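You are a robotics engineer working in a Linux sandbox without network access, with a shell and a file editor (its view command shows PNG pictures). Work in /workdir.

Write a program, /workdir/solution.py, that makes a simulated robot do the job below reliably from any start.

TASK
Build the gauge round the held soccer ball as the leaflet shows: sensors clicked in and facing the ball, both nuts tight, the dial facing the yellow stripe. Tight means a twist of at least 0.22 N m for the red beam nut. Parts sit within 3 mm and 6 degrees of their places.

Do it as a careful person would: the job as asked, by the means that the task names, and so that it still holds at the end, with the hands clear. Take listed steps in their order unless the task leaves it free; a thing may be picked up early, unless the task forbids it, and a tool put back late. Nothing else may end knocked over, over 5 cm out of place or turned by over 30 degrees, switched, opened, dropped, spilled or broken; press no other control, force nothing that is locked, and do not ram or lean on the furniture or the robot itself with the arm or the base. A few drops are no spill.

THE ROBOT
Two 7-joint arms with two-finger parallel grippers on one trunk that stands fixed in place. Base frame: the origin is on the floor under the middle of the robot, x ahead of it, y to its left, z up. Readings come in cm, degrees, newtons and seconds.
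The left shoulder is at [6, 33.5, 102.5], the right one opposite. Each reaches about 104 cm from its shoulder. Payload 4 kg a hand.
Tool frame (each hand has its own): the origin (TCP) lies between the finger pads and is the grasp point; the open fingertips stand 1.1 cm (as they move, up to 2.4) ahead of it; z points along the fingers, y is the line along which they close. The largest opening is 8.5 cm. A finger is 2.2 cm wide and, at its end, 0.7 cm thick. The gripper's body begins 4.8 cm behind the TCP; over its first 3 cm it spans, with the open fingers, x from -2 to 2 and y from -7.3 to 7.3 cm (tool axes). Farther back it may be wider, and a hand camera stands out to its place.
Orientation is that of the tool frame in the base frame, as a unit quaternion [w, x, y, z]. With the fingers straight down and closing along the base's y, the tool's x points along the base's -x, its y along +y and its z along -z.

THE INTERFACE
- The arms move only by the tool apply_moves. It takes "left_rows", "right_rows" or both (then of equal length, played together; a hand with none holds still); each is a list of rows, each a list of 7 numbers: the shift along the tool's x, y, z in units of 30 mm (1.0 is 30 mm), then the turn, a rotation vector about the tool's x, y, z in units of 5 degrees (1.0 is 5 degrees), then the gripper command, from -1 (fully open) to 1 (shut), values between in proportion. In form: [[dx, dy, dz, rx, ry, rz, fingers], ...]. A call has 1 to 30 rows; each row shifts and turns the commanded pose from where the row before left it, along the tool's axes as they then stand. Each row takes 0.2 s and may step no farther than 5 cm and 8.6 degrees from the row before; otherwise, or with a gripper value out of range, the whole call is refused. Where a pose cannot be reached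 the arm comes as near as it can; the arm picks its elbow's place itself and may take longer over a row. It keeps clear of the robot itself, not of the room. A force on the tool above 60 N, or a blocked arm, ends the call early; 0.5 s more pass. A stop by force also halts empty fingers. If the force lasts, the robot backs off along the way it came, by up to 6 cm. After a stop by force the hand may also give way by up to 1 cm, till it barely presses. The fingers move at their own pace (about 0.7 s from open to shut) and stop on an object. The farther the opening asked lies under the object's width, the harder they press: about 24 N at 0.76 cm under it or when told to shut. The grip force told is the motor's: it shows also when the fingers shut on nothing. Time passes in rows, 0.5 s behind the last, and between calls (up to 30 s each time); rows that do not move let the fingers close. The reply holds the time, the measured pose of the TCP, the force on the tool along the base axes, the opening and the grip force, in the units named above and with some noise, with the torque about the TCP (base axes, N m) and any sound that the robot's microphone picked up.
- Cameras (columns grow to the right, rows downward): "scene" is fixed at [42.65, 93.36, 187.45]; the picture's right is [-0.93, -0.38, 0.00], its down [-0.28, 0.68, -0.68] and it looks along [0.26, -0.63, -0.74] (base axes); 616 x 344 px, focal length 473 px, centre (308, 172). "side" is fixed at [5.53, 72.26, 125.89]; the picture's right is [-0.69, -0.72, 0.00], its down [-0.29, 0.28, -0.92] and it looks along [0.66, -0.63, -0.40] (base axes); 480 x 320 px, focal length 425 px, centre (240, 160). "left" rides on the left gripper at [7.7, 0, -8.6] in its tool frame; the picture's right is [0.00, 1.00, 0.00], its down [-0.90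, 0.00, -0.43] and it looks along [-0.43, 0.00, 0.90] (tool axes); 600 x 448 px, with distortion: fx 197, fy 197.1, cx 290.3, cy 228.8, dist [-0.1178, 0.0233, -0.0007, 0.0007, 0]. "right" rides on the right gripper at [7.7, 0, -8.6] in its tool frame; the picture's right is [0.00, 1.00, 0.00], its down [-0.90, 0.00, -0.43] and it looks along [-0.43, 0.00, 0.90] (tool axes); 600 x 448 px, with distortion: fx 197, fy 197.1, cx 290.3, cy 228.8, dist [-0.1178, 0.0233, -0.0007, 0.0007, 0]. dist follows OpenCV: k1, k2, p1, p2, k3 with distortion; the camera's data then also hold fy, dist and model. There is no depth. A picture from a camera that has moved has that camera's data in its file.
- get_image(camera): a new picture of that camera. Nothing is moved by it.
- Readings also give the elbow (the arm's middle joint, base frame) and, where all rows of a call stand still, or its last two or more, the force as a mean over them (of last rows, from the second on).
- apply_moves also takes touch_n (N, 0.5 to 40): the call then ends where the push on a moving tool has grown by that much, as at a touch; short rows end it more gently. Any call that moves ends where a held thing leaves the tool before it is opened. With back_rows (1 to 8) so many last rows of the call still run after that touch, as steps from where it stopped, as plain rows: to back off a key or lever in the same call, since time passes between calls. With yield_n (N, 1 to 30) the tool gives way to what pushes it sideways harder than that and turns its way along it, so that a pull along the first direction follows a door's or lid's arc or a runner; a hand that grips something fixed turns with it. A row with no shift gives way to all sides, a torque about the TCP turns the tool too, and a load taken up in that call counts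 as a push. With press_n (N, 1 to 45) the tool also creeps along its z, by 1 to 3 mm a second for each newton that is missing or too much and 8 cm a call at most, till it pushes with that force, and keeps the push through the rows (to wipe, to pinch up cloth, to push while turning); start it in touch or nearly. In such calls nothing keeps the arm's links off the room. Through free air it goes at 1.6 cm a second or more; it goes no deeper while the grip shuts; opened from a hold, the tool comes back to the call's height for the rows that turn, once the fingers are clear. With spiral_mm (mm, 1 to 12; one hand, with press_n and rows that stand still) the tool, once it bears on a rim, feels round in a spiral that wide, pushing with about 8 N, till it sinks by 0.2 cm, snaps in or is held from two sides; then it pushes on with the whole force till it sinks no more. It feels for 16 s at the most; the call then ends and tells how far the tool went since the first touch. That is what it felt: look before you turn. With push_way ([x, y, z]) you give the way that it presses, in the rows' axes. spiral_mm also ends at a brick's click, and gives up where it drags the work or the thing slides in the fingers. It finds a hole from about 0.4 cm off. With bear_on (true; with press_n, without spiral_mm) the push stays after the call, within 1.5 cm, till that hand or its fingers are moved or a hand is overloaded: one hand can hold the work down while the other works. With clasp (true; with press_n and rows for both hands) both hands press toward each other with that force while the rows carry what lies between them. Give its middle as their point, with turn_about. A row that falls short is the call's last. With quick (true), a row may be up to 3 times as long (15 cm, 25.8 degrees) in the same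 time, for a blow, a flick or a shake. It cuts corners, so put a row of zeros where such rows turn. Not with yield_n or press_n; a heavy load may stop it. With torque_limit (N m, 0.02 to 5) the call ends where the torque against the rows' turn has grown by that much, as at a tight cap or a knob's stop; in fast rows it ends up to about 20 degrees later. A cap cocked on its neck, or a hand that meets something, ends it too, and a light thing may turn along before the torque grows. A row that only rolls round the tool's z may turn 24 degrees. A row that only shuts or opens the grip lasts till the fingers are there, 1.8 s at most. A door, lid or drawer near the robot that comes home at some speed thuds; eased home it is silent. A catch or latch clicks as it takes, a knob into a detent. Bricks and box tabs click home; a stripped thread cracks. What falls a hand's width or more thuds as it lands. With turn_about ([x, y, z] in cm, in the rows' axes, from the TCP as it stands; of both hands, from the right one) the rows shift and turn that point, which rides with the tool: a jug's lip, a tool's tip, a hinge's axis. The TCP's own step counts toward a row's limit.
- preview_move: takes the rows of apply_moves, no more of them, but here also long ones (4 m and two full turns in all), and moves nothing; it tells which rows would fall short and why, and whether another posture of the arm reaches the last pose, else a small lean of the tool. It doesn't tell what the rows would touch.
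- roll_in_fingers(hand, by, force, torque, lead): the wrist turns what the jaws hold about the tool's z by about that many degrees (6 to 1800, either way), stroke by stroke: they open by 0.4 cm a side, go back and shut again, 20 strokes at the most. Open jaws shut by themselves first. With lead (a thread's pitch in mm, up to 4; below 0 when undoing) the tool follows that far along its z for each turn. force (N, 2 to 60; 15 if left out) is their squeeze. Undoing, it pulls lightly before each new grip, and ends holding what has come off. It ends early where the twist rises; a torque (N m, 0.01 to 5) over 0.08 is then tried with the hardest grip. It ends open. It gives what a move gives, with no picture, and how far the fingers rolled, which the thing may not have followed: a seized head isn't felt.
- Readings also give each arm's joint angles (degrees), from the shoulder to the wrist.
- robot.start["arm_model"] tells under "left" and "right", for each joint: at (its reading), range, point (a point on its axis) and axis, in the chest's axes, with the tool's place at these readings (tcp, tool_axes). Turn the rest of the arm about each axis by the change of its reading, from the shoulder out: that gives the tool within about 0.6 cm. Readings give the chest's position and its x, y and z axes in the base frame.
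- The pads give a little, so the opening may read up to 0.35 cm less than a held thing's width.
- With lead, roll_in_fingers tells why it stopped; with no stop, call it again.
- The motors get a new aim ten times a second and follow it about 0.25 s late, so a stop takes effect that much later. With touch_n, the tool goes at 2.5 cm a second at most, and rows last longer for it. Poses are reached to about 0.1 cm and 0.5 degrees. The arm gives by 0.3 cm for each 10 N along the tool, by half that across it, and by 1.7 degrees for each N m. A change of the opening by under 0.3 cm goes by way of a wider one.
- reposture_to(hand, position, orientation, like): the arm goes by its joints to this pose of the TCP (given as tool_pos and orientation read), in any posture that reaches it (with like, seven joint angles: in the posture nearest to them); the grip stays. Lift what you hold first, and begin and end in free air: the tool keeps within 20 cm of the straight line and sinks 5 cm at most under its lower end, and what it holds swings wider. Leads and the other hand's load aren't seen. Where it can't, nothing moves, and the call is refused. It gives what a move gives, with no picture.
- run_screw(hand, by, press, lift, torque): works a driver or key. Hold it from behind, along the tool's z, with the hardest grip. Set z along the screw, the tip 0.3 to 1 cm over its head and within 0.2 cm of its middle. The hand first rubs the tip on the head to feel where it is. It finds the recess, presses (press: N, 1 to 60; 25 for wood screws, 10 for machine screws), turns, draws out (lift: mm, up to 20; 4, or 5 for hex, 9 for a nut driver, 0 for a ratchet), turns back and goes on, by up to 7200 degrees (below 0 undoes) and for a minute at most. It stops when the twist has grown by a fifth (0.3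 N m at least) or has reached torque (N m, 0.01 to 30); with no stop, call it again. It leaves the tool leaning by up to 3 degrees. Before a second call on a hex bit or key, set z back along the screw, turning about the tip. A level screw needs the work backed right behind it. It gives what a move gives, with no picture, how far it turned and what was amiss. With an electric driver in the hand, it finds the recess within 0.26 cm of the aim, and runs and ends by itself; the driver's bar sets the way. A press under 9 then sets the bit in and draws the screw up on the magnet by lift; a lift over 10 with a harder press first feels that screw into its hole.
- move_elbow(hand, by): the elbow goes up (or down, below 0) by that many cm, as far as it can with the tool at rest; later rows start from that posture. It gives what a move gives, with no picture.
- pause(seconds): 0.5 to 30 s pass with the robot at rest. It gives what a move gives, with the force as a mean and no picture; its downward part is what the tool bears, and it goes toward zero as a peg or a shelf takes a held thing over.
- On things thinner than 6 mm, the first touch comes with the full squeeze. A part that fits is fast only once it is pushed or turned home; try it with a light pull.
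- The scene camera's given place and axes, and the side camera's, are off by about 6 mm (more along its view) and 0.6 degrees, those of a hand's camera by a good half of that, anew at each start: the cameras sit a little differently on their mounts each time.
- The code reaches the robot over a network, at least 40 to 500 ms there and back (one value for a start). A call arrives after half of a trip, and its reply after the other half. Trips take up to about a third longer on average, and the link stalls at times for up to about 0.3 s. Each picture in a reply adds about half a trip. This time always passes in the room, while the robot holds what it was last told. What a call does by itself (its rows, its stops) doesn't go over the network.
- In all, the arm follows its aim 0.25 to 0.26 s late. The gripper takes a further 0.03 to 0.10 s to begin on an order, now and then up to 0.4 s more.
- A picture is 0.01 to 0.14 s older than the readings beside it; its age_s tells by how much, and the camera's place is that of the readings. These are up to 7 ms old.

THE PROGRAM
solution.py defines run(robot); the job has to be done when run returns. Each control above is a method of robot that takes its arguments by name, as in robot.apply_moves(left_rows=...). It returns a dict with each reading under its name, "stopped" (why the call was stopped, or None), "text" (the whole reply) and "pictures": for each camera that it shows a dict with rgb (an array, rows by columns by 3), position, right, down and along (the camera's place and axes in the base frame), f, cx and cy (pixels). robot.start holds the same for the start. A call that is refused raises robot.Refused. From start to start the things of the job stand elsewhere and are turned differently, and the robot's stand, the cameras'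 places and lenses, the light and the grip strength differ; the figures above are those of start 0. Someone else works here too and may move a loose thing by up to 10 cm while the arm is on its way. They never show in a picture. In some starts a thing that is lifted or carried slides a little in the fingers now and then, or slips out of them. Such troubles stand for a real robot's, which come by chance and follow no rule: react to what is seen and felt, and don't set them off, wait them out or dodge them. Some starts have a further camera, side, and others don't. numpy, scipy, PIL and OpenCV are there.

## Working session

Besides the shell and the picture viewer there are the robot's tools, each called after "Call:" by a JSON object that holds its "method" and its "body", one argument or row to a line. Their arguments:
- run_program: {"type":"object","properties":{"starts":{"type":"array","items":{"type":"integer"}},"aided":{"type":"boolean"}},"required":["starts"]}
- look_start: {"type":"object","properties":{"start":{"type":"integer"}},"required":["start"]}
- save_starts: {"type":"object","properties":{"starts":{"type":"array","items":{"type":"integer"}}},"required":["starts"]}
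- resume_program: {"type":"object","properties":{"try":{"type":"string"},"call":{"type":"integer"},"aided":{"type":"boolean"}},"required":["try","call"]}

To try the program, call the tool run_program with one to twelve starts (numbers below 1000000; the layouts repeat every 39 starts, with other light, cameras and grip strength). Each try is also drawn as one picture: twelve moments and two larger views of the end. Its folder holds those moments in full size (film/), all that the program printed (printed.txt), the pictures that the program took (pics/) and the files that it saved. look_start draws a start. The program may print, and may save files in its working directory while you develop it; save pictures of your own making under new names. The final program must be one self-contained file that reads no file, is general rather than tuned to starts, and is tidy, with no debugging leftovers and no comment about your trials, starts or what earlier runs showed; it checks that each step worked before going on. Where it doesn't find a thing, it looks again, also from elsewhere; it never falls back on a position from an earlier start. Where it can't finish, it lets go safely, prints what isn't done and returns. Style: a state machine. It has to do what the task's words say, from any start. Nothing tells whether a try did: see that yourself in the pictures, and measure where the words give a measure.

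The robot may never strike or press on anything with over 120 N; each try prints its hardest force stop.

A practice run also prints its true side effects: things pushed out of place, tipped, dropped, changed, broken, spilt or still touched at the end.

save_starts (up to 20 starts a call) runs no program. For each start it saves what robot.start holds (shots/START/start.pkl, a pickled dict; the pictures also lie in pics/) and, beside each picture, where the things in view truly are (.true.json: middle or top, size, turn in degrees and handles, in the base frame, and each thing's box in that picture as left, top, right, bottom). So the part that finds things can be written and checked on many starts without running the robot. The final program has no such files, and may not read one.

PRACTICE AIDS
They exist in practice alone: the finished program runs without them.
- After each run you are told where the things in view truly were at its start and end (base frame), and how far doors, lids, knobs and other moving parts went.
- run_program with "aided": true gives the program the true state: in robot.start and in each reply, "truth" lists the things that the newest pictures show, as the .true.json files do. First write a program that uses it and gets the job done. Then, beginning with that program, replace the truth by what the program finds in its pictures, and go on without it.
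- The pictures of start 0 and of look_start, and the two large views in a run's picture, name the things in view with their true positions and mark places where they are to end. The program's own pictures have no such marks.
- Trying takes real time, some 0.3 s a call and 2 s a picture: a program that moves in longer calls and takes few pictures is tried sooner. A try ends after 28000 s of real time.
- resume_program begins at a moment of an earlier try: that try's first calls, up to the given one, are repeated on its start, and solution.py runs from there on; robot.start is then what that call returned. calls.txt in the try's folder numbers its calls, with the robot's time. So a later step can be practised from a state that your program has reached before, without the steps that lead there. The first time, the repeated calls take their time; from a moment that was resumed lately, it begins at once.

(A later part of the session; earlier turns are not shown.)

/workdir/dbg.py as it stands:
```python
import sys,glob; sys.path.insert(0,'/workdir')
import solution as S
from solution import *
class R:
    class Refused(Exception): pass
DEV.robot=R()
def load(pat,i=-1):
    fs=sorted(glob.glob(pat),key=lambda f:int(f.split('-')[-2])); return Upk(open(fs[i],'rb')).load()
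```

```bash
cd /workdir && cat src/f_finding.py src/b_parts.py
```

```text
# --------------------------------------------------------------------------- finding things

CELL = 0.5
CHART = np.stack(np.meshgrid(np.arange(BENCH_FRONT, BENCH_BACK + 10, CELL), np.arange(BENCH_RIGHT, BENCH_LEFT, CELL),
                             indexing="ij"), -1)


def on_bench(points, margin=0.0):
    x, y = points[..., 0], points[..., 1]
    return (x > BENCH_FRONT + margin) & (x < BENCH_BACK + 10) & (y > BENCH_RIGHT + margin) & (y < BENCH_LEFT - margin)


def wood_tint(views):
    """The bench's colour in one camera: the warmer half of what lies where the bench is."""
    samples = []
    for view in views:
        rows, columns = (index[::40] for index in np.nonzero(view.open_pixels()))
        samples.append(view.tints()[rows, columns][on_bench(view.on_level(np.c_[columns, rows], BENCH_TOP), 2)])
    samples = np.concatenate(samples)
    warmth = samples[:, 1] + samples[:, 2]
    return np.median(samples[warmth > np.median(warmth)], 0)


def tint_at(views, colour, points):
    """The mean likeness to a colour of what the views show at some points."""
    values = [read_pixels(view.likeness(colour), view.project(points)[0][None])[0, view.in_plain_sight(points)]
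              for view in views]
    return np.concatenate(values + [[0.0]]).mean()


def find_stripe(views):
    """The base's rough pose from its yellow stripe, or None."""
    top = BENCH_TOP + PLATE_THICKNESS
    points = np.concatenate([view.on_level(np.argwhere(view.likeness("yellow") * view.open_pixels() > 0.5)[:, ::-1], top)
                             for view in views if (view.likeness("yellow") > 0.5).any()] + [np.zeros((0, 3))])
    points = np.unique(np.round(points[on_bench(points), :2] * 4), axis=0) / 4
    if len(points) < 60:
        return None
    pairs = points[DICE.integers(len(points), size=(300, 2))]
    across = unit(pairs[:, 0] - pairs[:, 1])[:, ::-1] * [1, -1]
    near = np.abs(((points - pairs[:, :1]) * across[:, None]).sum(2)) < 0.7
    points = points[near[(near.sum(1) * across.any(1)).argmax()]]
    way = np.linalg.svd(points - points.mean(0), full_matrices=False)[2][0]
    places = np.sort((points - points.mean(0)) @ way)
    start = places[(np.searchsorted(places, places + 40.5) - np.arange(len(places))).argmax()]
    end = places[places < start + 40.5][-1]
    if end - start < 37:
        return None
    middle = shift(*(points.mean(0) + way * (start + end) / 2), top) @ turn(z=math.degrees(math.atan2(way[1], way[0])))
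    plate = np.array([[-3.5, y, 0] for y in (-21, -14, -12, 12, 14, 21)])
    return max((middle @ turn(z=side) @ shift(5.5) for side in (90, -90)),
               key=lambda pose: tint_at(views, "grey", carry(pose, plate)))


def calibrate(views, base):
    """The base's exact pose, or None. Each lens learns how it really sits on its gripper.

    The base's edges give a first fit; the cameras' own open fingers then sharpen it.
    """
    place, ball = Freedom(np.zeros(6), np.zeros(3)).mover(base), carry(base, BALL_HEIGHT * UP)
    lenses = list(dict.fromkeys(view.lens for view in views))
    spread = np.array([1, 1, 0.05, 0.02, 0.02, 2] + [0.4, 0.4, 0.4, 0.5, 0.5, 0.5] * len(lenses))
    plates, pads = [], []
    for i, lens in enumerate(lenses, 1):
        def mount(values, i=i, given=lens.given):
            return given @ nudge(values[6 * i:6 * i + 6])
        plates.append([Sighting(view, BASE, place, ball=ball, mount=mount) for view in views if view.lens is lens])
        pads.append([PadSighting(view, mount) for view in views if view.lens is lens])
    values = np.zeros(len(spread))
    for _ in range(6):
        values = Fit(sum(plates, []), spread, values, (8, 7, 6, 5, 4, 3, 2, 2)).values
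        values = Fit(sum(plates + pads, []), spread, values, (6, 5, 4, 3, 2, 2, 1.5)).values
        supports = [np.concatenate([sighting.hits(values) for sighting in group]).mean() for group in plates + pads]
        LOG("calib", values, np.array(supports), six(place(values)))  # dev
        if min(supports[:len(lenses)]) > 0.65 and min(supports[len(lenses):]) > 0.8:
            for lens, group in zip(lenses, pads):
                lens.mount = group[0].mount(values)
            Lens.gripper_mask.cache_clear()
            return place(values)
        values = values + DICE.normal(0, spread / 5)
    return None


def resemblance(view, shown, kind, poses, reach):
    """For each pose, summed over its edges in sight: how well they show, and their number.

    An edge counts for its contrast, a silhouette also for the part's colour ending there.
    reach is in pixels to either side.
    """
    shape, some, eye = kind.shape, kind.coarse, view.camera[:3, 3]
    eyes = np.einsum("nij,ni->nj", poses[:, :3, :3], eye - poses[:, :3, 3])
    toward = unit(eyes[:, None] - shape.points[some])
    a, b = (toward * shape.normals_a[some]).sum(2), (toward * shape.normals_b[some]).sum(2)
    pose, edge = np.nonzero((a * b < 0) | ((np.minimum(a, b) > 0.2) & (shape.kinds[some] == Shape.OUTLINE)))
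    silhouette, sample = (a * b < 0)[pose, edge], some[edge]
    out = np.cross(shape.tangents[sample], toward[pose, edge])
    out *= np.sign((out * (shape.normals_a + shape.normals_b)[sample]).sum(1) + 1e-9)[:, None]
    to_camera = (inverse(view.camera) @ poses)[pose]
    points = np.einsum("nij,nj->ni", to_camera[:, :3, :3], shape.points[sample]) + to_camera[:, :3, 3]
    pixels, inside = view.lens.project(points)
    step = reach * unit(view.lens.project(points + 0.05 * np.einsum("nij,nj->ni", to_camera[:, :3, :3], out))[0] - pixels)

    def read(image, side):
        columns, rows = np.clip(np.round(pixels + side * step), 0, view.lens.size - 1).astype(int).T
        return image[rows, columns]

    likeness = view.likeness(kind.colour)
    weight = inside * read(shown, 1) * read(shown, -1)
    contrast = ramp(np.linalg.norm(read(view.smooth, 1) - read(view.smooth, -1), axis=1), 8, 40)
    colour = read(likeness, -1) - 0.7 * read(likeness, 1)
    merit = np.where(silhouette, 0.3 * contrast + 0.7 * colour, contrast * 0.8)
    sums, counts = np.bincount(pose, weight * merit, len(poses)), np.bincount(pose, weight, len(poses))
    pixels, inside = view.project(carry(poses, shape.telltales[:, :3]))
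    columns, rows = np.moveaxis(np.clip(np.round(pixels), 0, view.lens.size - 1).astype(int), -1, 0)
    weight = 3 * inside * shown[rows, columns]
    return sums + (weight * (0.3 + (likeness[rows, columns] - 0.5) * shape.telltales[:, 3])).sum(1), counts + weight.sum(1)


def jostle(poses, pivot, frame, spread):
    """Each pose moved by chance along the frame's axes and turned about its pivot."""
    steps = DICE.normal(size=(len(poses), 6)) * spread
    turns = Rotation.from_rotvec(steps[:, 3:] @ frame[:3, :3].T, degrees=True).as_matrix()
    pivots, moved = carry(poses, pivot[None])[:, 0], poses.copy()
    moved[:, :3, :3] = turns @ poses[:, :3, :3]
    moved[:, :3, 3] = pivots + steps[:, :3] @ frame[:3, :3].T - moved[:, :3, :3] @ pivot
    return moved


class Freedom:
    """How far a part's pose may be off, along and about a frame's axes, round a pivot in the part."""

    def __init__(self, spread, pivot, frame=np.eye(4)):
        self.spread, self.pivot, self.frame = np.array(spread, float), np.asarray(pivot, float), frame

    def mover(self, pose):
        at = self.frame.copy()
        at[:3, 3] = carry(pose, self.pivot)
        rest = inverse(at) @ pose
        return lambda values: at @ nudge(values[:6]) @ rest


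def lying(kind, pose=None):
    """The freedom of a part that rests on something level. An upright round part keeps its turn."""
    keeps_turn = pose is not None and len(kind.alike) > 4 and abs(pose[2, 2]) > 0.95
    return Freedom([0.7, 0.7, 0.02, 0.1, 0.1, 0.01 if keeps_turn else min(20, 90 / kind.size)], kind.middle)


def propped(kind, pose, scale=1.0):
    """The freedom of a part that may also lean, or lie higher or lower."""
    lean_by = min(8, 40 / kind.size)
    return Freedom(np.array([0.4, 0.4, 0.4, lean_by, lean_by, lying(kind, pose).spread[5] / 2]) * scale, kind.middle)


class Match:
    """A part's pose that fits some views, and how sure it is."""

    def __init__(self, pose, fit, score):
        self.pose, self.score = pose, score
        self.support, self.count, self.samples = fit.support, fit.count, fit.samples
        self.merit = (self.support + score) / 2

    @property
    def sure(self):
        return self.count >= 25 and self.support > 0.4 and self.merit > 0.5

    @property
    def refuted(self):
        return self.samples >= 40 and self.merit < 0.28


class Search:
    """Looks for one kind of part in some views; boxes and the ball are known things in them."""

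    def __init__(self, views, kind, boxes, ball):
        self.views, self.kind, self.ball = views, kind, ball
        self.blockers = Solids(boxes) if boxes else None
        self.shown = [view.open_pixels() for view in views]

    def scores(self, poses, reach):
        totals, spots = np.zeros((2, len(poses))), carry(poses, self.kind.spots)
        for view, shown in zip(self.views, self.shown):
            pixels, inside = view.project(spots)
            columns, rows = np.moveaxis(np.clip(pixels, 0, view.lens.size - 1).astype(int), -1, 0)
            seen = (inside * shown[rows, columns]).any(1)
            if seen.any():
                totals[:, seen] += resemblance(view, shown, self.kind, poses[seen], reach)
        return totals[0] / (totals[1] + 8)

    def chart(self, height):
        """The bench from above: how well the views agree on the part's colour at a height."""
        points = np.c_[CHART.reshape(-1, 2), np.full(CHART.size // 2, height)]
        sums, counts = np.zeros((2, len(points)))
        for view, shown in zip(self.views, self.shown):
            pixels, inside = view.project(points)
            columns, rows = np.round(pixels[inside]).astype(int).T
            sums[inside] += shown[rows, columns] * view.likeness(self.kind.colour)[rows, columns]
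            counts[inside] += shown[rows, columns]
        return (sums / (counts + 0.1)).reshape(CHART.shape[:2]).astype(np.float32)

    def proposals(self, rest):
        """Poses of one rest whose footprint covers the colour on the chart, with none round it."""
        kind, poses, merits = self.kind, [], []
        chart, half = self.chart(carry(rest, kind.middle)[2]), int((kind.size / 2 + 3) / CELL)
        for spin in spins(2 if kind.long else 15):
            inside = np.zeros((2 * half + 1,) * 2, np.float32)
            for (x, y, _), radius in zip(carry(spin @ rest, kind.balls[:, :3]) / CELL + half, kind.balls[:, 3] / CELL):
                cv2.circle(inside, (round(y), round(x)), round(radius - 0.3), 1, -1)
            ring = cv2.dilate(inside, np.ones((11, 11))) - cv2.dilate(inside, np.ones((7, 7)))
            cover = cv2.filter2D(chart, -1, inside / inside.sum() - 0.7 * ring / ring.sum(), borderType=cv2.BORDER_CONSTANT)
            rows, columns = np.nonzero((cover > 0.15) & (cover >= cv2.dilate(cover, np.ones((5, 5)))))
            poses += [shift(*place) @ spin @ rest for place in CHART[rows, columns]]
            merits += list(cover[rows, columns])
        return [poses[i] for i in np.argsort(merits)[::-1][:300]]

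    def breed(self, poses, freedom, families=6):
        """Improves the best few unlike poses by trial, from coarse to fine."""
        scores, heads = self.scores(poses, 4), []
        middles = carry(poses, self.kind.middle[None])[:, 0]
        while len(heads) < families and scores.max(initial=0) > 0.15:
            best = scores.argmax()
            heads.append(poses[best])
            turned = np.abs(poses[:, :3, :3] - poses[best, :3, :3]).max((1, 2)) > 0.5
            away = np.abs((middles - middles[best]) @ poses[best, :3, :3])
            scores[(away < np.maximum(self.kind.extent / 2, 1.5)).all(1) & (~turned | self.kind.long)] = 0
        heads = np.reshape(heads, (-1, 4, 4))
        for scale, reach in ((1, 4), (0.7, 3), (0.4, 3), (0.25, 2), (0.12, 1.5)):
            if len(heads):
                young = jostle(np.repeat(heads, 60, 0), freedom.pivot, freedom.frame, freedom.spread * scale)
                young[::60] = heads
                heads = young[self.scores(young, reach).reshape(-1, 60).argmax(1) + 60 * np.arange(len(heads))]
        return heads

    def fit(self, pose, freedom, reaches=(3, 2, 2)):
        place = freedom.mover(pose)
        fit = Fit([Sighting(view, self.kind.shape, place, self.blockers, self.ball) for view in self.views],
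                  freedom.spread, reaches=reaches)
        pose = place(fit.values)
        return Match(pose, fit, self.scores(pose[None], 2)[0])

    def best_of(self, poses, freedom, most=4):
        order = np.argsort(-self.scores(poses, 2))[:most] if len(poses) else []
        return max((self.fit(poses[i], freedom) for i in order), key=lambda match: match.merit, default=None)

    def near(self, pose, freedom):
        """The part where it is thought to be, or as far from there as its freedom lets it be."""
        match = self.fit(pose, freedom, (4, 3, 2, 2))
        if match.sure and match.support > 0.85:
            return match
        tries = jostle(np.tile(pose, (500, 1, 1)), freedom.pivot, freedom.frame, freedom.spread)
        other = self.best_of(self.breed(tries, Freedom(freedom.spread / 2, freedom.pivot, freedom.frame), 2), freedom)
        return other if other and other.merit > match.merit + 0.03 else match

    def leave_out(self, boxes):
        """Keeps the search off the pixels that show the ball, the leaflet or some known things."""
        self.shown = [view.open_pixels([*boxes, LEAFLET, NEXT_TABLE], self.ball) for view in self.views]

    def anywhere(self, rests):
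        """The best match among the part's poses at rest, wherever on the bench it is."""
        freedom = lying(self.kind)
        poses = np.reshape([pose for rest in rests for pose in self.proposals(rest)], (-1, 4, 4))
        heads = self.breed(poses, freedom, 4 + 2 * len(rests))
        scores = self.scores(heads, 2)
        rivals = [heads[i] for i in np.argsort(-scores)[:3 + len(rests) // 3] if scores[i] > scores.max() - 0.2]
        matches = [self.fit(pose, freedom) for rival in rivals for pose in self.variants(rival)]
        return max(matches, key=lambda match: match.merit + 0.04 * match.pose[2, 2], default=None)

    def variants(self, pose):
        """Settles what a fit leaves open: which way a part faces, and where a long part's ends may be."""
        pose = self.fit(pose, lying(self.kind)).pose
        if self.kind is DIAL:
            return [pose if self.face_shows(pose) >= 0 else pose @ turn(z=180)]
        middle, way = shift(*carry(pose, self.kind.middle)), pose[:3, self.kind.extent.argmax()]
        poses = np.array([shift(*way * slide) @ middle @ spin @ inverse(middle) @ pose for spin in spins(180)
                          for slide in (np.arange(-8, 8, 0.2) if self.kind.long else [0])])
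        pose = poses[self.scores(poses, 2).argmax()]
        return [shift(*way * slide) @ pose for slide in ((-0.6, 0, 0.6) if self.kind.long else [0])]

    def face_shows(self, dial):
        """Above 0 where the dial's white face and dark back are seen as its pose has them, below 0 if swapped."""
        evidence = 0.0
        for view in self.views:
            slant = unit(carry(inverse(dial), view.camera[:3, 3]) - DIAL_MIDDLE * UP)[0]
            points = carry(dial, np.array([[np.sign(slant), y, DIAL_MIDDLE + z] for y, z in circle(1.4, sides=12)]))
            white = read_pixels(view.likeness("pale"), view.project(points)[0][None])[0] - 0.4
            evidence -= slant * ramp(abs(slant), 0.1, 0.3) * white[view.in_plain_sight(points, self.blockers, self.ball)].sum()
        return evidence


# --------------------------------------------------------------------------- the gripper

WIDEST = 8.54
PAD_LENGTH = 3.75


def fingertip(opening):
    """How far the fingertips stand ahead of the TCP."""
    return -3.3 + math.sqrt(5.75 ** 2 - (opening / 2 - 0.57) ** 2)


def finger_joints(opening):
    """In the tool's y-z plane: the pad's hinge, the knuckle and the end of the driving link."""
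    hinge = np.array([opening / 2 + 0.75, fingertip(opening) - 4.45])
    swing = math.radians(40) - math.asin((opening / 2 - 0.57) / 5.75)
    crank = np.array([3.06 + 3.4 * math.cos(swing - 0.2), -8.35 + 3.4 * math.sin(swing - 0.2)])
    return hinge, hinge + [1.8, -0.65], crank


def gripper_boxes(opening):
    """What of its own gripper a hand camera can have in its way, in tool axes."""
    half, tip = opening / 2, fingertip(opening)
    hinge, knuckle, crank = finger_joints(opening)
    finger = [box(-1.1, 1.1, half, half + 0.7, tip - PAD_LENGTH, tip),
              box(-0.7, 0.7, half + 0.7, half + 1.4, tip - PAD_LENGTH, tip - 0.7),
              box(-1.45, 1.45, half + 0.1, half + 3.1, tip - 5.4, tip - 3.8),
              bar((1.32, -7.75), hinge, 1.4, 3.9), bar(crank, knuckle, 1.4, 3.5)]
    return finger + placed(turn(z=180), finger) + [box(-1.9, 1.9, -3.2, 3.2, -10, -5.1)]


@functools.lru_cache(64)
def gripper_balls(opening):
    """The gripper, its camera and the wrist as balls (x, y, z, radius) in tool axes."""
    half, tip = opening / 2, fingertip(opening)
    hinge, knuckle, crank = finger_joints(opening)
    balls = [(x, half + 0.35, tip - s, 0.35) for x in (-0.8, 0, 0.8) for s in (0.3, 1.2, 2.2, 3.3)]
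    balls += [(x, half + 0.9, tip - s, 0.45) for x in (-0.25, 0.25) for s in (1.1, 2.0, 3.0)]
    balls += [(x, *at, 0.62) for x in (-0.85, 0, 0.85) for at in (hinge, (hinge + knuckle) / 2, knuckle)]
    for share in (0.25, 0.5, 0.75, 1.0):
        balls += [(x, *(knuckle + (crank - knuckle) * share), 0.7) for x in (-1.2, 0, 1.2)]
    for share in (0.25, 0.5, 0.75):
        balls += [(x, *(hinge + (np.array([1.32, -7.75]) - hinge) * share), 0.65) for x in (-1.35, 1.35)]
    balls += [(x, -y, z, r) for x, y, z, r in balls]
    balls += [(0, y, z, 2.0) for y, z in ((-1.2, -7.0), (1.2, -7.0), (-2.4, -8.8), (2.4, -8.8))]
    balls += [(x, y, -11.6, 1.8) for x, y in circle(2.3, sides=8)]
    balls += [(0, 0, -z, 4.4) for z in (14.5, 17, 19.5, 22)] + [(0, 0, -z, 5.4) for z in (25, 28)]
    balls += [(-4.7, y, z, 1.8) for y in (-0.8, 0.8) for z in (-9.3, -11.4)]
    balls += [(8.2, 0, -10.1, 2.4), (6.2, 0, -11.2, 1.2), (4.6, 0, -12.0, 1.2)]
    balls += [(x, y, -15.5, 2.1) for x in (5.0, 7.2) for y in (-4.3, -2.1, 0, 2.1, 4.3)]
    return np.array(balls)


def pad_edges():
    """The edges of the wide-open pads that a hand camera sees, in tool axes."""
    shape, side, rubber, back = Shape(0.25), 0.965, 0.29, 0.825
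    for sign in (1, -1):
        for ends in ([(-0.65, 0, 0), (0.65, 0, 0)], [(-side, 0, -0.4), (-side, 0, -3)], [(side, 0.1, 0), (side, 0.75, 0)],
                     [(side, back, -0.2), (side, back, -3.2)], [(side, rubber, -0.3), (side, rubber, -3.2)]):
            shape.edge(*(np.array(ends) + [0, 4.215, 0.86]) * [1, sign, 1], UP, UP, Shape.OUTLINE, np.eye(4))
    return shape


# --------------------------------------------------------------------------- the gauge's parts
# Each part's own z points up when it is built in; its origin is where it bears on its seat.

POST_REACH = 17.5       # from the ball's middle to either post
PLATE_THICKNESS = 1.2
SOCKET_HEIGHT = 5.0
POST_LENGTH = 27.8
STUD_LENGTH = 2.8
SPACER_HEIGHT = 6.0
CARRIER_HEIGHT = 2.6
SENSOR_REACH = 4.3      # from a post's axis to its sensor's peg
SENSOR_HEIGHT = 3.2
PEG_LENGTH = 1.0
BEAM_THICKNESS = 1.6
NUT_HEIGHT = 1.8
FLANGE_HEIGHT = 1.0
BUSH_SHANK = 1.4
DIAL_STEM = 3.6         # from the dial's shoulder down to the plunger's tip
DIAL_MIDDLE = 4.3       # from the shoulder up to the middle of the face
BALL_RADIUS = 11.0
BALL_HEIGHT = 14.9      # its middle over the plate
BLOCK_HEIGHT = 4.2      # the wooden block that the sensors and the dial come in
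DIAL_HOLE = 6.1         # from the block's middle


def base_shape():
    """Origin on the plate's top under the ball, y along it, the stripe on the side of -x."""
    shape = Shape(0.5).prism(rectangle(-6, 6, -22, 22), -PLATE_THICKNESS, 0)
    shape.outline(rectangle(-5.8, -5.2, -20, 20), 0)
    shape.drop((shape.points[:, 0] < -5.7) & (shape.points[:, 2] == 0))
    shape.spacing = 0.25
    for y in (-POST_REACH, POST_REACH):
        shape.prism(square(2.27, 0, y), 0, SOCKET_HEIGHT)
    return shape.bulk(circle(4.5), 0, 3).bulk(circle(10), 3, 8)


def block_shape():
    return Shape().bulk(rectangle(-9.5, 9.5, -3, 3), -BLOCK_HEIGHT, 0)


def post_shape():
    shape = Shape(0.4).prism(square(1.45), 0, POST_LENGTH)
    shape.tell([(0, 0, z) for z in (0.6, 1.4, POST_LENGTH - 0.8, POST_LENGTH + 1.5, POST_LENGTH + 2.2)],
               [(0, 0, -1.6), (0, 0, -2.2)] + [(x, y, POST_LENGTH + 2) for x, y in square(1.1)])
    shape.spacing = 0.2
    return shape.prism(circle(0.4, sides=12), POST_LENGTH, POST_LENGTH + STUD_LENGTH)


def spacer_shape():
    shape = Shape().prism(square(1.97), 0, SPACER_HEIGHT)
    return shape.outline(square(1.56), SPACER_HEIGHT).outline(square(1.56), 0, -1)


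def carrier_shape():
    shape = Shape().prism(square(2.18), 0, CARRIER_HEIGHT).prism(rectangle(2.1, 5.78, -1.4, 1.4), 0, CARRIER_HEIGHT)
    shape.outline(square(1.56), CARRIER_HEIGHT).outline(square(1.56), 0, -1)
    return shape.outline(rectangle(SENSOR_REACH - 0.65, SENSOR_REACH + 0.65, -0.45, 0.45), CARRIER_HEIGHT)


def sensor_shape():
    """The window and the arrow's point are on the side of +x."""
    shape = Shape(0.15).prism(rectangle(-1.13, 1.15, -0.83, 0.83), 0, SENSOR_HEIGHT)
    shape.outline(np.array([[-0.42, -0.63], [1.15, 0], [-0.42, 0.63]]), SENSOR_HEIGHT + 0.05)
    return shape.bulk(rectangle(-0.6, 0.6, -0.4, 0.4), -PEG_LENGTH, 0)


def beam_shape():
    shape = Shape(0.4).prism(rectangle(-19.48, 19.48, -1.47, 1.47), 0, BEAM_THICKNESS)
    for x, radius in ((-POST_REACH, 0.58), (0, 0.88), (POST_REACH, 0.58)):
        shape.outline(circle(radius, x, sides=16), BEAM_THICKNESS)
    return shape.tell([(x, y, 0.8) for x in (-18.8, 18.8) for y in (-0.9, 0.9)],
                      [(x, y, 0.8) for x in (-20.8, 20.8) for y in (-0.9, 0.9)])


def nut_shape():
    shape = Shape().prism(circle(1.67), 0, NUT_HEIGHT)
    return shape.outline(circle(0.43, sides=12), NUT_HEIGHT).outline(circle(0.43, sides=12), 0, -1)


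def bush_shape():
    shape = Shape().prism(circle(1.27), 0, FLANGE_HEIGHT).prism(circle(0.75), -BUSH_SHANK, 0)
    return shape.outline(circle(0.47, sides=12), FLANGE_HEIGHT)


def dial_shape():
    """The face is on the side of -x."""
    case = shift(z=DIAL_MIDDLE) @ turn(y=-90)
    shape = Shape().prism(circle(2.75, sides=48), -0.98, 0.98, case)
    shape.drop(np.isclose(shape.points[:, 0], -0.98)).outline(circle(2.53, sides=48), 1.03, frame=case)
    shape.bulk(circle(0.6), 0, 1.5).bulk(circle(0.4), -DIAL_STEM, 0)
    return shape.prism(circle(0.32, sides=12), DIAL_MIDDLE + 2.8, DIAL_MIDDLE + 3.8)


PADS, BASE, BLOCK = pad_edges(), base_shape(), block_shape()
```

```bash
cd /workdir && cat lg.py ed.py fk.sh; ls runs | tail -12; ls runs/019_start0 | head -30; cat devhead.py
```

```text
import sys,re
# lg.py run [from call] [to call] [all]
f=sys.argv[1]; a=int(sys.argv[2]) if len(sys.argv)>2 else 0; b=int(sys.argv[3]) if len(sys.argv)>3 else 1e9; n=0
for l in open(f'/workdir/runs/{f}/log.txt'):
    m=re.match(r'\s+#(\d+)',l)
    if m: n=int(m[1])
    if n<a or n>b: continue
    if len(sys.argv)<5 and ((' repos ' in l and 'stopped' not in l) or ' picture ' in l or 'preview' in l or 'strain' in l or l.startswith('==')): continue
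    l=l.rstrip().replace("the force on the tool changed by as much as was asked; cp now lies on the row's line, as far along as the tool got",'TOUCH').replace('stopped in ','').replace(' (left hand)','').replace(' (right hand)','').replace('; cp is now the measured one','').replace("'",'').replace(', ',' ')
    if 'J' not in sys.argv: l=re.sub(r' J\[.*?\]','',l)
    print(re.sub(r' +',' ',l)[:230])
def sub(f,old,new,count=1):
    f='/workdir/'+f; s=open(f).read(); assert old in s,(f,old); open(f,'w').write(s.replace(old,new,count))
def cut(f,a,b,new):
    f='/workdir/'+f; s=open(f).read(); i=s.index(a); j=len(s) if b is None else s.index(b,i); open(f,'w').write(s[:i]+new+s[j:])
# fk.sh starts...
export OPENBLAS_NUM_THREADS=1
cp /workdir/solution.py /tmp/fsol/solution.py 2>/dev/null || (mkdir -p /tmp/fsol; cp /workdir/solution.py /tmp/fsol/)
printf '%s\n' "$@" | xargs -P ${P:-2} -I{} sh -c 'timeout 1500 python3 /workdir/fake.py {} > /tmp/fsol/out{}.txt 2>&1'
018_start18
018_start19
018_start20
018_start21
019_start0
019_start1
019_start2
019_start3
019_start4
019_start5
019_start6
019_start7
calls.txt
film
film.png
log.txt
m0039.pkl
m0041.pkl
m0045.pkl
m0047.pkl
m0050.pkl
m0058.pkl
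m0067.pkl
m0069.pkl
m0072.pkl
m0079.pkl
m0085.pkl
m0087.pkl
m0090.pkl
m0099.pkl
m0104.pkl
m0106.pkl
m0111.pkl
m0121.pkl
m0125.pkl
m0127.pkl
m0132.pkl
m0137.pkl
m0154.pkl
m0156.pkl
m0159.pkl
m0164.pkl
import sys,os,glob,json,pickle,re,resource
sys.path.insert(0,'/workdir')
from devlog import *
def true_parts(things):
    out=[]
    for t in things:
        c=t['centre']; n=t['name']; y=t['yaw']; z0,z1=t['foot_top_z']; T=shift(c[0],c[1],z0)@turn(z=y)
        if n=='profile post': out.append((POST,shift(*c)@turn(z=y)@turn(x=-t['tilt'])@shift(z=-15.3)))
        if n=='square spacer': out.append((SPACER,T))
        if n=='sensor carrier': out.append((CARRIER,T@shift(-1.8)))
        if n=='gauge beam': out.append((BEAM,T))
        if n=='gauge bush': out.append((BUSH,T@shift(z=1.4)))
        if n=='red beam nut': out.append((NUT,T))
        if n=='distance sensor': out.append((SENSOR,T@shift(z=1.0)))
        if n=='dial gauge': out.append((DIAL,T@turn(z=90)@shift(z=3.6)))
    return out


class Pk(pickle.Pickler):
    def persistent_id(s,o):
        if o is DEV.robot: return 'robot'
        if isinstance(o,View):
            if not hasattr(o,'file'):
                DEV.k+=1; o.file=os.path.abspath('view%d.pkl'%DEV.k)
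                pickle.dump((o.smooth.astype(np.float16),o.tool,o.opening),open(o.file,'wb'))
            return (o.file,o.lens)
        if isinstance(o,Kind): return 'g:'+o.name.upper()
        if isinstance(o,type) and globals().get(o.__name__) is o and o.__module__==Job.__module__: return 'g:'+o.__name__
class Upk(pickle.Unpickler):
    seen={}
    def persistent_load(s,i):
        if isinstance(i,tuple):
            if (id(s),i[0]) not in s.seen:
                v=View.__new__(View); sm,v.tool,v.opening=pickle.load(open(i[0],'rb')); v.smooth=sm.astype(np.float32)
                v.file,v.lens=i; v.maps={}; v.gripper=Solids(gripper_boxes(v.opening)); s.__dict__.setdefault('mine',{})
                return s.mine.setdefault(i[0],v)
        return DEV.robot if i=='robot' else globals()[i[2:]]
class Dev:
    stop_after=None; script=None; at=None; then=None; robot=None; resumed=None
    def begin(s,job,state):
        job.steps=[t for t in job.steps if t.kind not in s.skip]
        if s.resumed: state=getattr(job,s.then or s.resumed)
        if s.script: s.script(job); s.enter(job,job.finish); return getattr(job,s.then) if s.then else None
        return state
    def make(s,robot):
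        st=robot.start; s.robot=robot
        s.start=int(re.findall(r'start(\d+)',os.getcwd())[-1])
        if st['time']==0: return Job(robot)
        fs=sorted(glob.glob('/workdir/runs/%s/st_%d-*%s.pkl'%(*s.load,s.at or '')),key=lambda f:int(f.split('-')[-2])); f=fs[0]
        job=Upk(open(f,'rb')).load(); s.resumed=f.split('-')[-1][:-4]; LOG.n=s.load[1]; LOG.t=st['time']
        job.arms['left'].readings.update(st); LOG('RESUMED',f,st['time'])
        for a in job.arms.values():
            if apart(a.aimed,a.tool)[0]>.4: a.aimed=a.tool
        return job
    k=0
    def enter(s,job,state):
        LOG.tag='%s/%s'%(job.step.name if job.step else '',state.__name__); LOG('==',LOG.tag,'n',LOG.n,'cpu %.0f'%time.process_time(),'mem',resource.getrusage(0).ru_maxrss//1000)
        s.k+=1
        if True:
            r=job.arms['left'].readings; r.pop('pictures',None)
            Pk(open('st_%d-%.1f-%d-%s.pkl'%(LOG.n,LOG.t,s.k,state.__name__),'wb')).dump(job)
        if state.__name__=='next_step':
            if s.stop_after is not None and sum(t.done for t in job.steps)>=s.stop_after: raise Done()
    def fill(s,job):
        import tools
        T=true_parts(tools.truth(s.start%39))
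        for K,p in T:
            next(q for q in job.bench.parts if q.kind is K and q.pose is None).pose=p
        job.bench.place_block()
    def found(s,part,m):
        if m is None: return LOG('  found',part.kind.name,None)
        c=carry(m.pose,CENTRE[part.kind.name]); tr=''
        T=[t for t in s.truth or [] if t['name']==NAMES[part.kind.name]]
        if T: t=min(T,key=lambda t:np.linalg.norm(t['centre']-c)); tr='true %s tilt %s'%(t['centre'],t.get('tilt'))
        LOG('  found',part.kind.name,c.round(1),'lean %.0f yaw %.0f sup %.2f n %d sc %.2f'%(lean(m.pose),np.degrees(np.arctan2(m.pose[1,0],m.pose[0,0])),m.support,m.count,m.score),tr)
    def review(s,bench,view,near):
        o=[]
        for p in near:
            m=bench.search([view],p).fit(p.pose,p.freedom(p.pose))
            if m.samples>=40 and m.merit<.45: o.append('%s %d %.2f %.2f'%(p.kind.name,m.samples,m.support,m.score))
        if o: LOG('  review',' | '.join(o))
    def match(s,name,m,pose,kind,frame=None):
        F=np.eye(4) if frame is None else frame.copy()
        if frame is None: F[:3,3]=carry(pose,kind.middle)
        tr=''
        if s.truth:
            c=carry(m.pose,CENTRE[kind.name]); T=[t for t in s.truth if t['name']==NAMES[kind.name]]
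            if T:
                t=min(T,key=lambda t:np.linalg.norm(t['centre']-c)); tr='ERR %s tilt %s/%.0f'%((c-t['centre']).round(2),t.get('tilt'),lean(m.pose))
                if frame is not None: tr+=' prior %s'%(carry(pose,CENTRE[kind.name])-t['centre']).round(2)
        LOG('  match',name,six(inverse(F)@m.pose@inverse(pose)@F),'sup %.2f n %d sc %.2f'%(m.support,m.count,m.score),tr)
        pickle.dump(dict(pose=m.pose,prior=pose),open('m%04d.pkl'%LOG.n,'wb'))
    def nut(s,job):
        job.arm.look()
        if s.truth: LOG('  nuts',[(t['centre'],t['yaw'],t['tilt']) for t in s.truth if 'nut' in t['name'] and t['centre'][2]>90])
    skip=()
    def predict(s,arm,rows): s.q=arm.chain.trace(arm.posture[None],rows)[0][-1,0]
    def compare(s,arm):
        if np.abs(s.q-arm.posture).max()>6: LOG('  posture off',s.q.round(),arm.posture.round())
    @property
    def truth(s):
        t=LOG.truth
        return t['things'] if isinstance(t,dict) and 'things' in t else t
NAMES=dict(post='profile post',spacer='square spacer',carrier='sensor carrier',beam='gauge beam',bush='gauge bush',nut='red beam nut',sensor='distance sensor',dial='dial gauge')
CENTRE={k:np.array(v,float) for k,v in dict(post=(0,0,15.3),spacer=(0,0,3),carrier=(1.8,0,1.3),beam=(0,0,.8),bush=(0,0,-.2),nut=(0,0,.9),sensor=(0,0,1.1),dial=(0,0,2.3)).items()}
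class Done(Exception): pass
DEV=Dev()
```

```bash
cd /workdir && cat devlog.py; sed -n 1,60p t29.py
```

```text
import pickle,time,os,re
import numpy as np
from scipy.spatial.transform import Rotation
np.set_printoptions(precision=2,suppress=True,linewidth=250)
class Log:
    def __init__(s): s.f=None; s.n=0; s.pics=0; s.t=0; s.tag=''; s.truth=None
    def __call__(s,*a):
        if s.f is None: s.f=open('log.txt' if '/runs/' in os.getcwd() else '/dev/stdout','a')
        print(*[('%.2f'%x if isinstance(x,float) else x) for x in a],file=s.f,flush=True)
    def call(s,arm,control,k,o):
        s.n+=1; h=arm.hand; s.t=o['time']
        g={a:(np.round(b,2).tolist()) for a,b in k.items() if not a.endswith('rows') and a not in('hand','position','orientation','like','push_way','turn_about')}
        n=len(k.get(h+'_rows',[])); extra=[l for l in o['text'].split('\n') if not re.match(r'(time|left|right|chest|stopped|truth)',l)]
        s(f"  #{s.n} t{o['time']} {h[0]} {control[:5]}{n or ''} {g or ''} p{np.array(o[h+'_tool_pos'])} F{o.get(h+'_mean force',o[h+'_wrist_force'])} T{o[h+'_wrist_torque']} w{o[h+'_gripper_width']}/{o[h+'_grasp_force']} J{np.round(o[h+'_joint angles']).astype(int).tolist()}",(o['stopped'] or '').replace('the commanded pose','cp')[:170],'|'.join(extra)[:300])
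    def picture(s,arm,p,o={}):
        s.truth=o.get('truth')
        s.n+=1; s.pics+=1
        q={k:v for k,v in p.items() if k!='rgb'}
        import cv2
        cv2.imwrite(f'p{s.n:04d}.png',np.asarray(p['rgb'])[...,::-1])
        pickle.dump(dict(pic=q,hand=arm.hand,opening=arm.opening,given=arm.lens.given,mount=arm.lens.mount,wood=arm.lens.wood,held=arm.held,tag=s.tag,truth=s.truth),open(f'p{s.n:04d}.pkl','wb'))
        s(f"  #{s.n} picture {arm.hand}")
LOG=Log()
def desc(T):
    z=T[:3,2]; return 'p%s yaw%.0f pitch%.0f %s'%(T[:3,3].round(1),np.degrees(np.arctan2(z[1],z[0])),np.degrees(np.arccos(np.clip(-z[2],-1,1))),'camup' if T[2,0]>0 else 'camdown')
def six(T): return '%s%s'%(T[:3,3].round(2),np.degrees(Rotation.from_matrix(T[:3,:3]).as_rotvec()).round(1))
from dbg import *
import pickle
data=pickle.load(open('ik.pkl','rb'))
def sim(d,W):
    c=d['chain']; q=np.tile(d['q'],(len(W),1)); el=[]
    for tool in d['rows']:
        for _ in range(3):
            now,points,axes=c.forward(q)
            twist=np.cross(now[:,:3,:3],tool[:3,:3],axis=-2).sum(-1)/2
            miss=np.c_[tool[:3,3]-now[:,:3,3],30*twist]
            S_=np.concatenate([np.cross(axes,now[:,None,:3,3]-points),30*axes],2)*W[:,:,None]
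            q=q+np.degrees(W*(S_@np.linalg.solve(np.swapaxes(S_,1,2)@S_+.5*np.eye(6),miss[...,None]))[...,0])
    return q,c.forward(q)[1][:,3]
W=np.array([[1]*7,[1.5,1.5,1.5,1,1,1,1],[2.5,2.5,2.5,1,1,1,1],[1,1,1,1,1.5,1.5,1.5],[2,1.5,.8,.9,.9,.65,1],[1,1,1,1,1,.5,1],[1,2,1,1,1,1,1]],float)
tot=[]
for d in data:
    q,e=sim(d,W); real=d['chain'].forward(d['end'][None])[1][0,3]
    err=np.linalg.norm(e-real,axis=1); tot.append(err)
    if err[0]>1.5: print(d['name'],real.round(),'y:',e[:,1].round(),'err',err.round())
tot=np.array(tot); print(np.median(tot,0),tot.mean(0))
```

```bash
cd /workdir && grep -h -B3 "meet the robot" runs/019_start*/log.txt runs/018_start*/log.txt | cut -c1-260 | head -70
```

```text
  preview every row is in reach
  #140 t357.3 r apply3  p[57.52  1.92 93.38] F[-0.3, -0.3, -0.3] T[0.05, 0.02, 0.01] w6.2/0.0 J[43, 60, 46, 37, 139, -102, -18]  
  #141 t368.0 r repos  p[ 47.94 -27.99 122.01] F[0.9, -0.9, 0.2] T[0.0, 0.02, 0.02] w6.2/0.1 J[153, 26, 161, 120, -29, 27, 24]  
  preview right hand would fall short: row 5 (row 5: the arm would meet the robot's body; short by 3.7 cm and 0.0 degrees; another posture of the arm reaches the last pose)
  #143 t371.6 r repos  p[ 37.98 -15.03 118.  ] F[0.0, 0.5, -0.4] T[-0.01, 0.03, 0.01] w6.2/0.0 J[149, 48, 143, 124, -29, 36, 2]  
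  preview right hand would fall short: row 4 (row 4: the arm would meet the robot's body; short by 1.2 cm and 0.0 degrees; another posture of the arm reaches the last pose)
--
  #145 t376.1 r apply1  p[ 37.99 -15.01 118.  ] F[0.3, -0.02, 0.07] T[-0.01, -0.01, 0.0] w6.2/0.1 J[149, 48, 143, 124, -29, 36, 2]  
  strain inf 2.18
  #146 t389.4 r repos  p[ 47.97 -28.01 122.  ] F[-1.0, -0.4, 0.0] T[0.01, -0.03, 0.01] w6.2/0.1 J[176, 22, 173, 120, 2, 23, 175]  
  preview right hand would fall short: row 5 (row 5: the arm would meet the robot's body; short by 1.6 cm and 0.0 degrees; another posture of the arm reaches the last pose)
  #148 t393.1 r repos  p[ 37.98 -14.96 117.99] F[0.0, -0.8, -0.6] T[0.02, 0.01, 0.02] w6.2/0.0 J[154, 45, 142, 125, -20, 33, 172]  
  preview right hand would fall short: row 5 (row 5: the arm would meet the robot's body; short by 7.3 cm and 0.0 degrees; another posture of the arm reaches the last pose)
```

View /workdir/start0/pics/000_scene.png

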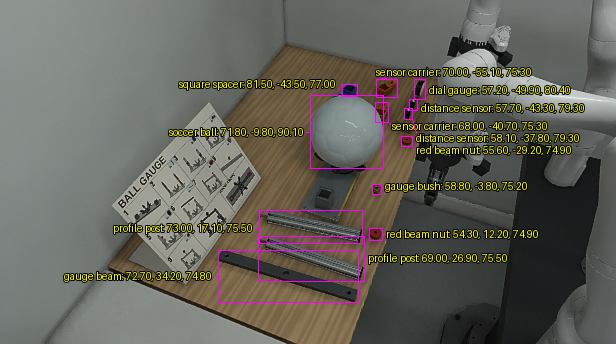

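View /workdir/runs/019_start0/film.png

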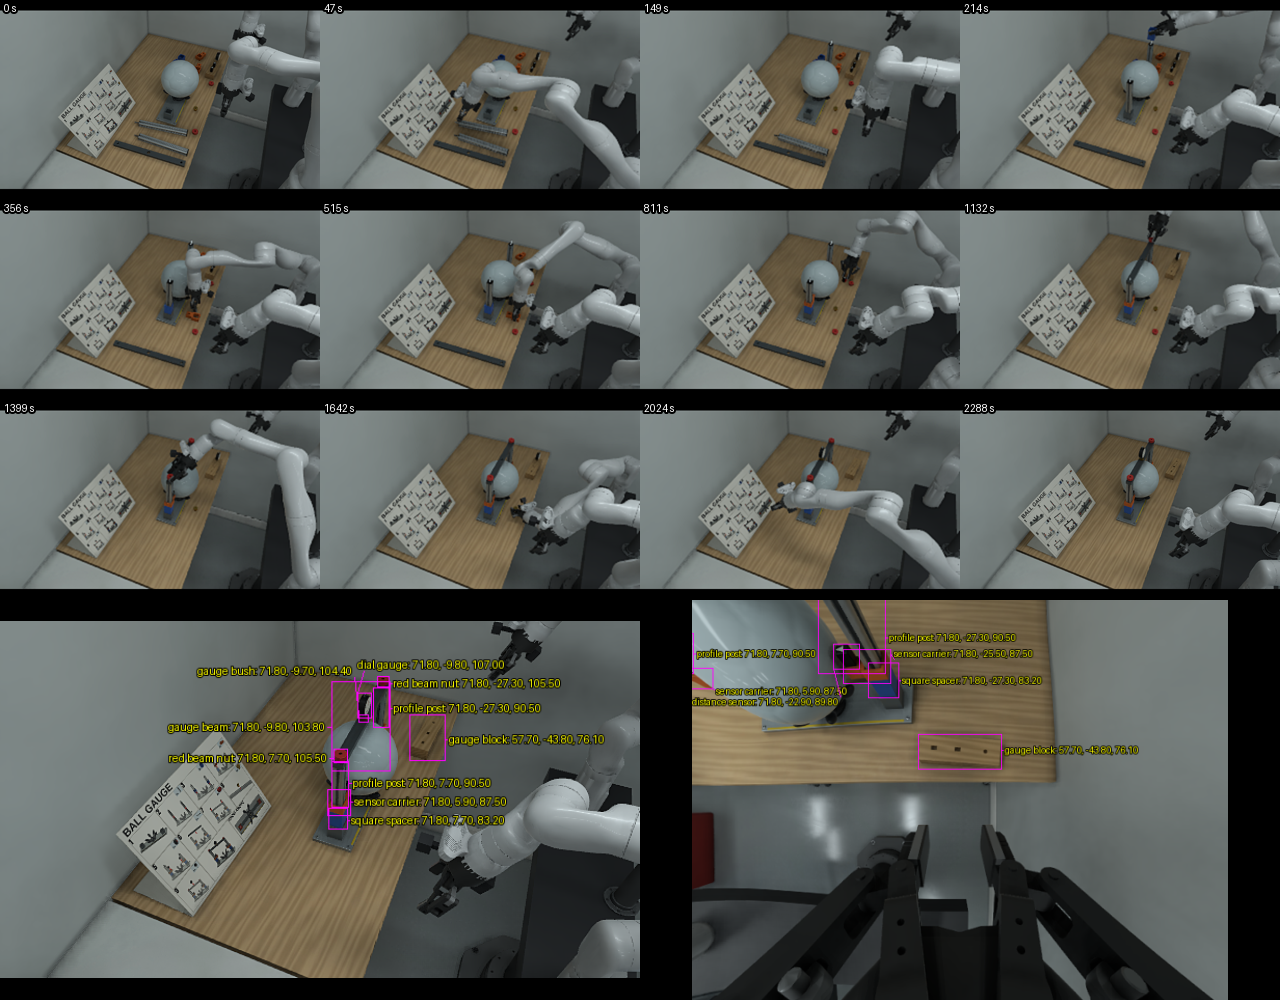

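```bash
cd /workdir && grep -h "^plan\|SETB\|^== .*next_step" runs/019_start0/log.txt | cut -c1-200 | head -90; grep -h "preview" runs/01[4-9]_start*/log.txt | grep -v "every row" | sed 's/[0-9.]\+//g' | cut -c1-170 | sort | uniq -c
```

```text
== /next_step n 35 cpu 64 mem 256
plan True 0 left 4.50 0.12 p[69.8 16.7 77.1] yaw-145 pitch0 camdown 4.80 -> p[ 70.2 -27.3  87.2] yaw-0 pitch90 camup 4.80
== right post/next_step n 58 cpu 84 mem 256
== right post/next_step n 58 cpu 84 mem 256
plan True 0 left 3.73 0.29 p[67.9 26.9 77.1] yaw72 pitch0 camup 4.80 -> p[70.2  7.7 89.2] yaw-0 pitch90 camup 4.80
== left post/next_step n 79 cpu 99 mem 256
== left post/next_step n 79 cpu 99 mem 256
plan True 0 right 3.37 0.29 p[ 81.  -43.3  79.2] yaw-11 pitch60 camup 5.00 -> p[ 71.2 -27.3  85.4] yaw-0 pitch60 camup 5.80
== right spacer/next_step n 99 cpu 110 mem 256
== right spacer/next_step n 99 cpu 110 mem 256
plan True 0 right 6.35 0.08 p[ 82.4 -38.   80.8] yaw61 pitch40 camdown 5.80 -> p[70.5  7.7 87. ] yaw-0 pitch40 camdown 5.80
== left spacer/next_step n 121 cpu 118 mem 256
== left spacer/next_step n 121 cpu 118 mem 256
plan False 0 right 9.02 0.00 p[ 68.  -39.   77.4] yaw92 pitch10 camup 6.20 -> p[56.7  2.  77.4] yaw180 pitch10 camup 6.20
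== right carrier/next_step n 137 cpu 129 mem 256
plan True 0 right 5.87 1.36 p[56.5  2.  76.5] yaw0 pitch60 camup 6.20 -> p[ 71.8 -27.7  88.7] yaw90 pitch60 camup 6.20
SETBACK the right arm finds no way to its next place
== right carrier/next_step n 144 cpu 138 mem 256
plan True 0 right 6.87 1.58 p[56.5  2.  76.5] yaw0 pitch60 camdown 6.20 -> p[ 71.8 -27.7  88.7] yaw90 pitch60 camdown 6.20
SETBACK the right arm finds no way to its next place
== right carrier/next_step n 149 cpu 146 mem 256
plan False 0 right 7.50 0.00 p[56.2  2.  77.1] yaw0 pitch40 camup 6.20 -> p[55.9  2.  77.1] yaw0 pitch40 camup 6.20
== right carrier/next_step n 164 cpu 161 mem 256
plan False 0 right 7.42 0.00 p[55.9  2.1 77. ] yaw0 pitch50 camup 6.20 -> p[55.9  2.  77. ] yaw0 pitch50 camup 6.20
== right carrier/next_step n 179 cpu 176 mem 256
plan False 0 right 7.43 0.00 p[56.7  2.2 77.3] yaw-82 pitch0 camdown 6.20 -> p[56.6  2.  77.4] yaw0 pitch0 camdown 6.20
== right carrier/next_step n 194 cpu 188 mem 256
plan False 0 right 7.41 0.00 p[56.  2. 77.] yaw0 pitch50 camup 6.20 -> p[55.9  2.  77. ] yaw0 pitch50 camup 6.20
== right carrier/next_step n 208 cpu 201 mem 256
plan False 0 right 7.43 0.00 p[56.6  2.1 77.4] yaw-14 pitch0 camdown 6.20 -> p[56.6  2.  77.4] yaw0 pitch0 camdown 6.20
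== right carrier/next_step n 222 cpu 214 mem 256
SETBACK there is no way to take it to its place
== right carrier/next_step n 222 cpu 215 mem 256
plan True 0 right 5.89 1.31 p[56.3  2.  76.5] yaw0 pitch60 camup 6.20 -> p[ 71.8 -27.7  88.7] yaw90 pitch60 camup 6.20
== right carrier/next_step n 243 cpu 224 mem 256
== right carrier/next_step n 243 cpu 224 mem 256
plan False 0 right 7.37 0.01 p[ 70.8 -53.4  77.4] yaw-52 pitch0 camdown 6.20 -> p[ 56.6 -19.   77.4] yaw0 pitch0 camdown 6.20
== left carrier/next_step n 262 cpu 235 mem 256
plan True 0 left 3.97 0.30 p[ 55.8 -19.   76.8] yaw1 pitch60 camup 6.20 -> p[71.9  8.4 89. ] yaw-90 pitch60 camup 6.20
== left carrier/next_step n 284 cpu 244 mem 256
== left carrier/next_step n 284 cpu 244 mem 256
plan True 0 right 6.72 0.26 p[ 60.  -37.9  82.2] yaw176 pitch25 camup 4.20 -> p[ 70.1 -23.2  93.4] yaw6 pitch25 camup 2.80
SETBACK it is not to be seen where it was left
== right sensor/next_step n 321 cpu 262 mem 256
== right sensor/next_step n 321 cpu 262 mem 256
plan True 0 right 6.10 0.07 p[ 56.1 -43.2  82.2] yaw-4 pitch35 camup 4.20 -> p[70.2  3.6 93.4] yaw-5 pitch35 camup 2.80
SETBACK it is not to be seen where it was left
== left sensor/next_step n 358 cpu 273 mem 256
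== left sensor/next_step n 358 cpu 273 mem 256
plan True 0 left 6.54 0.49 p[71.6 34.2 76.5] yaw4 pitch55 camup 4.80 -> p[ 71.9  -8.6 105.6] yaw-90 pitch55 camup 4.80
== beam/next_step n 376 cpu 279 mem 256
== beam/next_step n 376 cpu 279 mem 256
plan True 0 right 6.18 0.00 p[ 55.8 -29.5  77.2] yaw121 pitch30 camup 5.20 -> p[ 71.6 -27.6 107.7] yaw60 pitch30 camup 5.20
== right nut/next_step n 466 cpu 313 mem 317
== right nut/next_step n 466 cpu 313 mem 317
plan True 0 left 7.09 0.00 p[54.3 11.6 76.9] yaw94 pitch40 camup 5.20 -> p[ 71.3   7.4 107.5] yaw30 pitch40 camup 5.20
== left nut/next_step n 581 cpu 327 mem 317
== left nut/next_step n 581 cpu 327 mem 317
plan True 0 right 5.27 0.00 p[57.9 -2.9 77.3] yaw-44 pitch60 camup 4.40 -> p[ 70.9  -8.8 107. ] yaw-45 pitch60 camup 4.40
== bush/next_step n 600 cpu 337 mem 317
== bush/next_step n 600 cpu 337 mem 317
plan True 0 right 3.91 0.02 p[ 56.8 -50.   83.4] yaw-3 pitch30 camup 7.40 -> p[ 71.4  -9.8 110.7] yaw-0 pitch30 camup 7.40
SETBACK it is not to be seen where it was left
== dial/next_step n 672 cpu 402 mem 317
SETBACK the part is not to be seen
== dial/next_step n 686 cpu 414 mem 317
plan True 0 left 3.53 0.01 p[51.1 23.4 84.8] yaw-93 pitch80 camup 3.80 -> p[ 71.9  -9.2 111. ] yaw-90 pitch80 camup 3.80
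SETBACK something has been moved
== dial/next_step n 728 cpu 453 mem 317
plan True 0 right 3.67 0.00 p[50.6 22.9 84.3] yaw-4 pitch40 camup 7.40 -> p[ 71.3  -9.8 110.5] yaw-0 pitch40 camup 7.40
SETBACK something has been moved
== dial/next_step n 770 cpu 491 mem 317
plan True 0 right 3.66 0.00 p[50.6 22.8 84.4] yaw-3 pitch40 camup 7.40 -> p[ 71.3  -9.8 110.5] yaw-0 pitch40 camup 7.40
SETBACK something has been moved
== dial/next_step n 812 cpu 527 mem 317
plan True 0 right 3.66 0.01 p[50.3 22.8 84.1] yaw-2 pitch60 camup 7.40 -> p[ 71.1  -9.8 110.3] yaw-0 pitch60 camup 7.40
SETBACK something has been moved
== dial/next_step n 854 cpu 570 mem 317
plan True 0 right 3.78 0.07 p[51.  23.9 83.6] yaw89 pitch80 camup 3.80 -> p[ 71.9 -10.3 111. ] yaw90 pitch80 camup 3.80
SETBACK something has been moved
      4   preview right hand would fall short: row  (row : the arm would meet the robot's body; short by  cm and  degrees; another posture of the arm reaches the last pose)
      1   preview right hand would fall short: row , , , , , , , , , , , , , , , ,  (row : joint ,  at its end ( is at the shoulder); short by  cm and  degrees; another posture o
```

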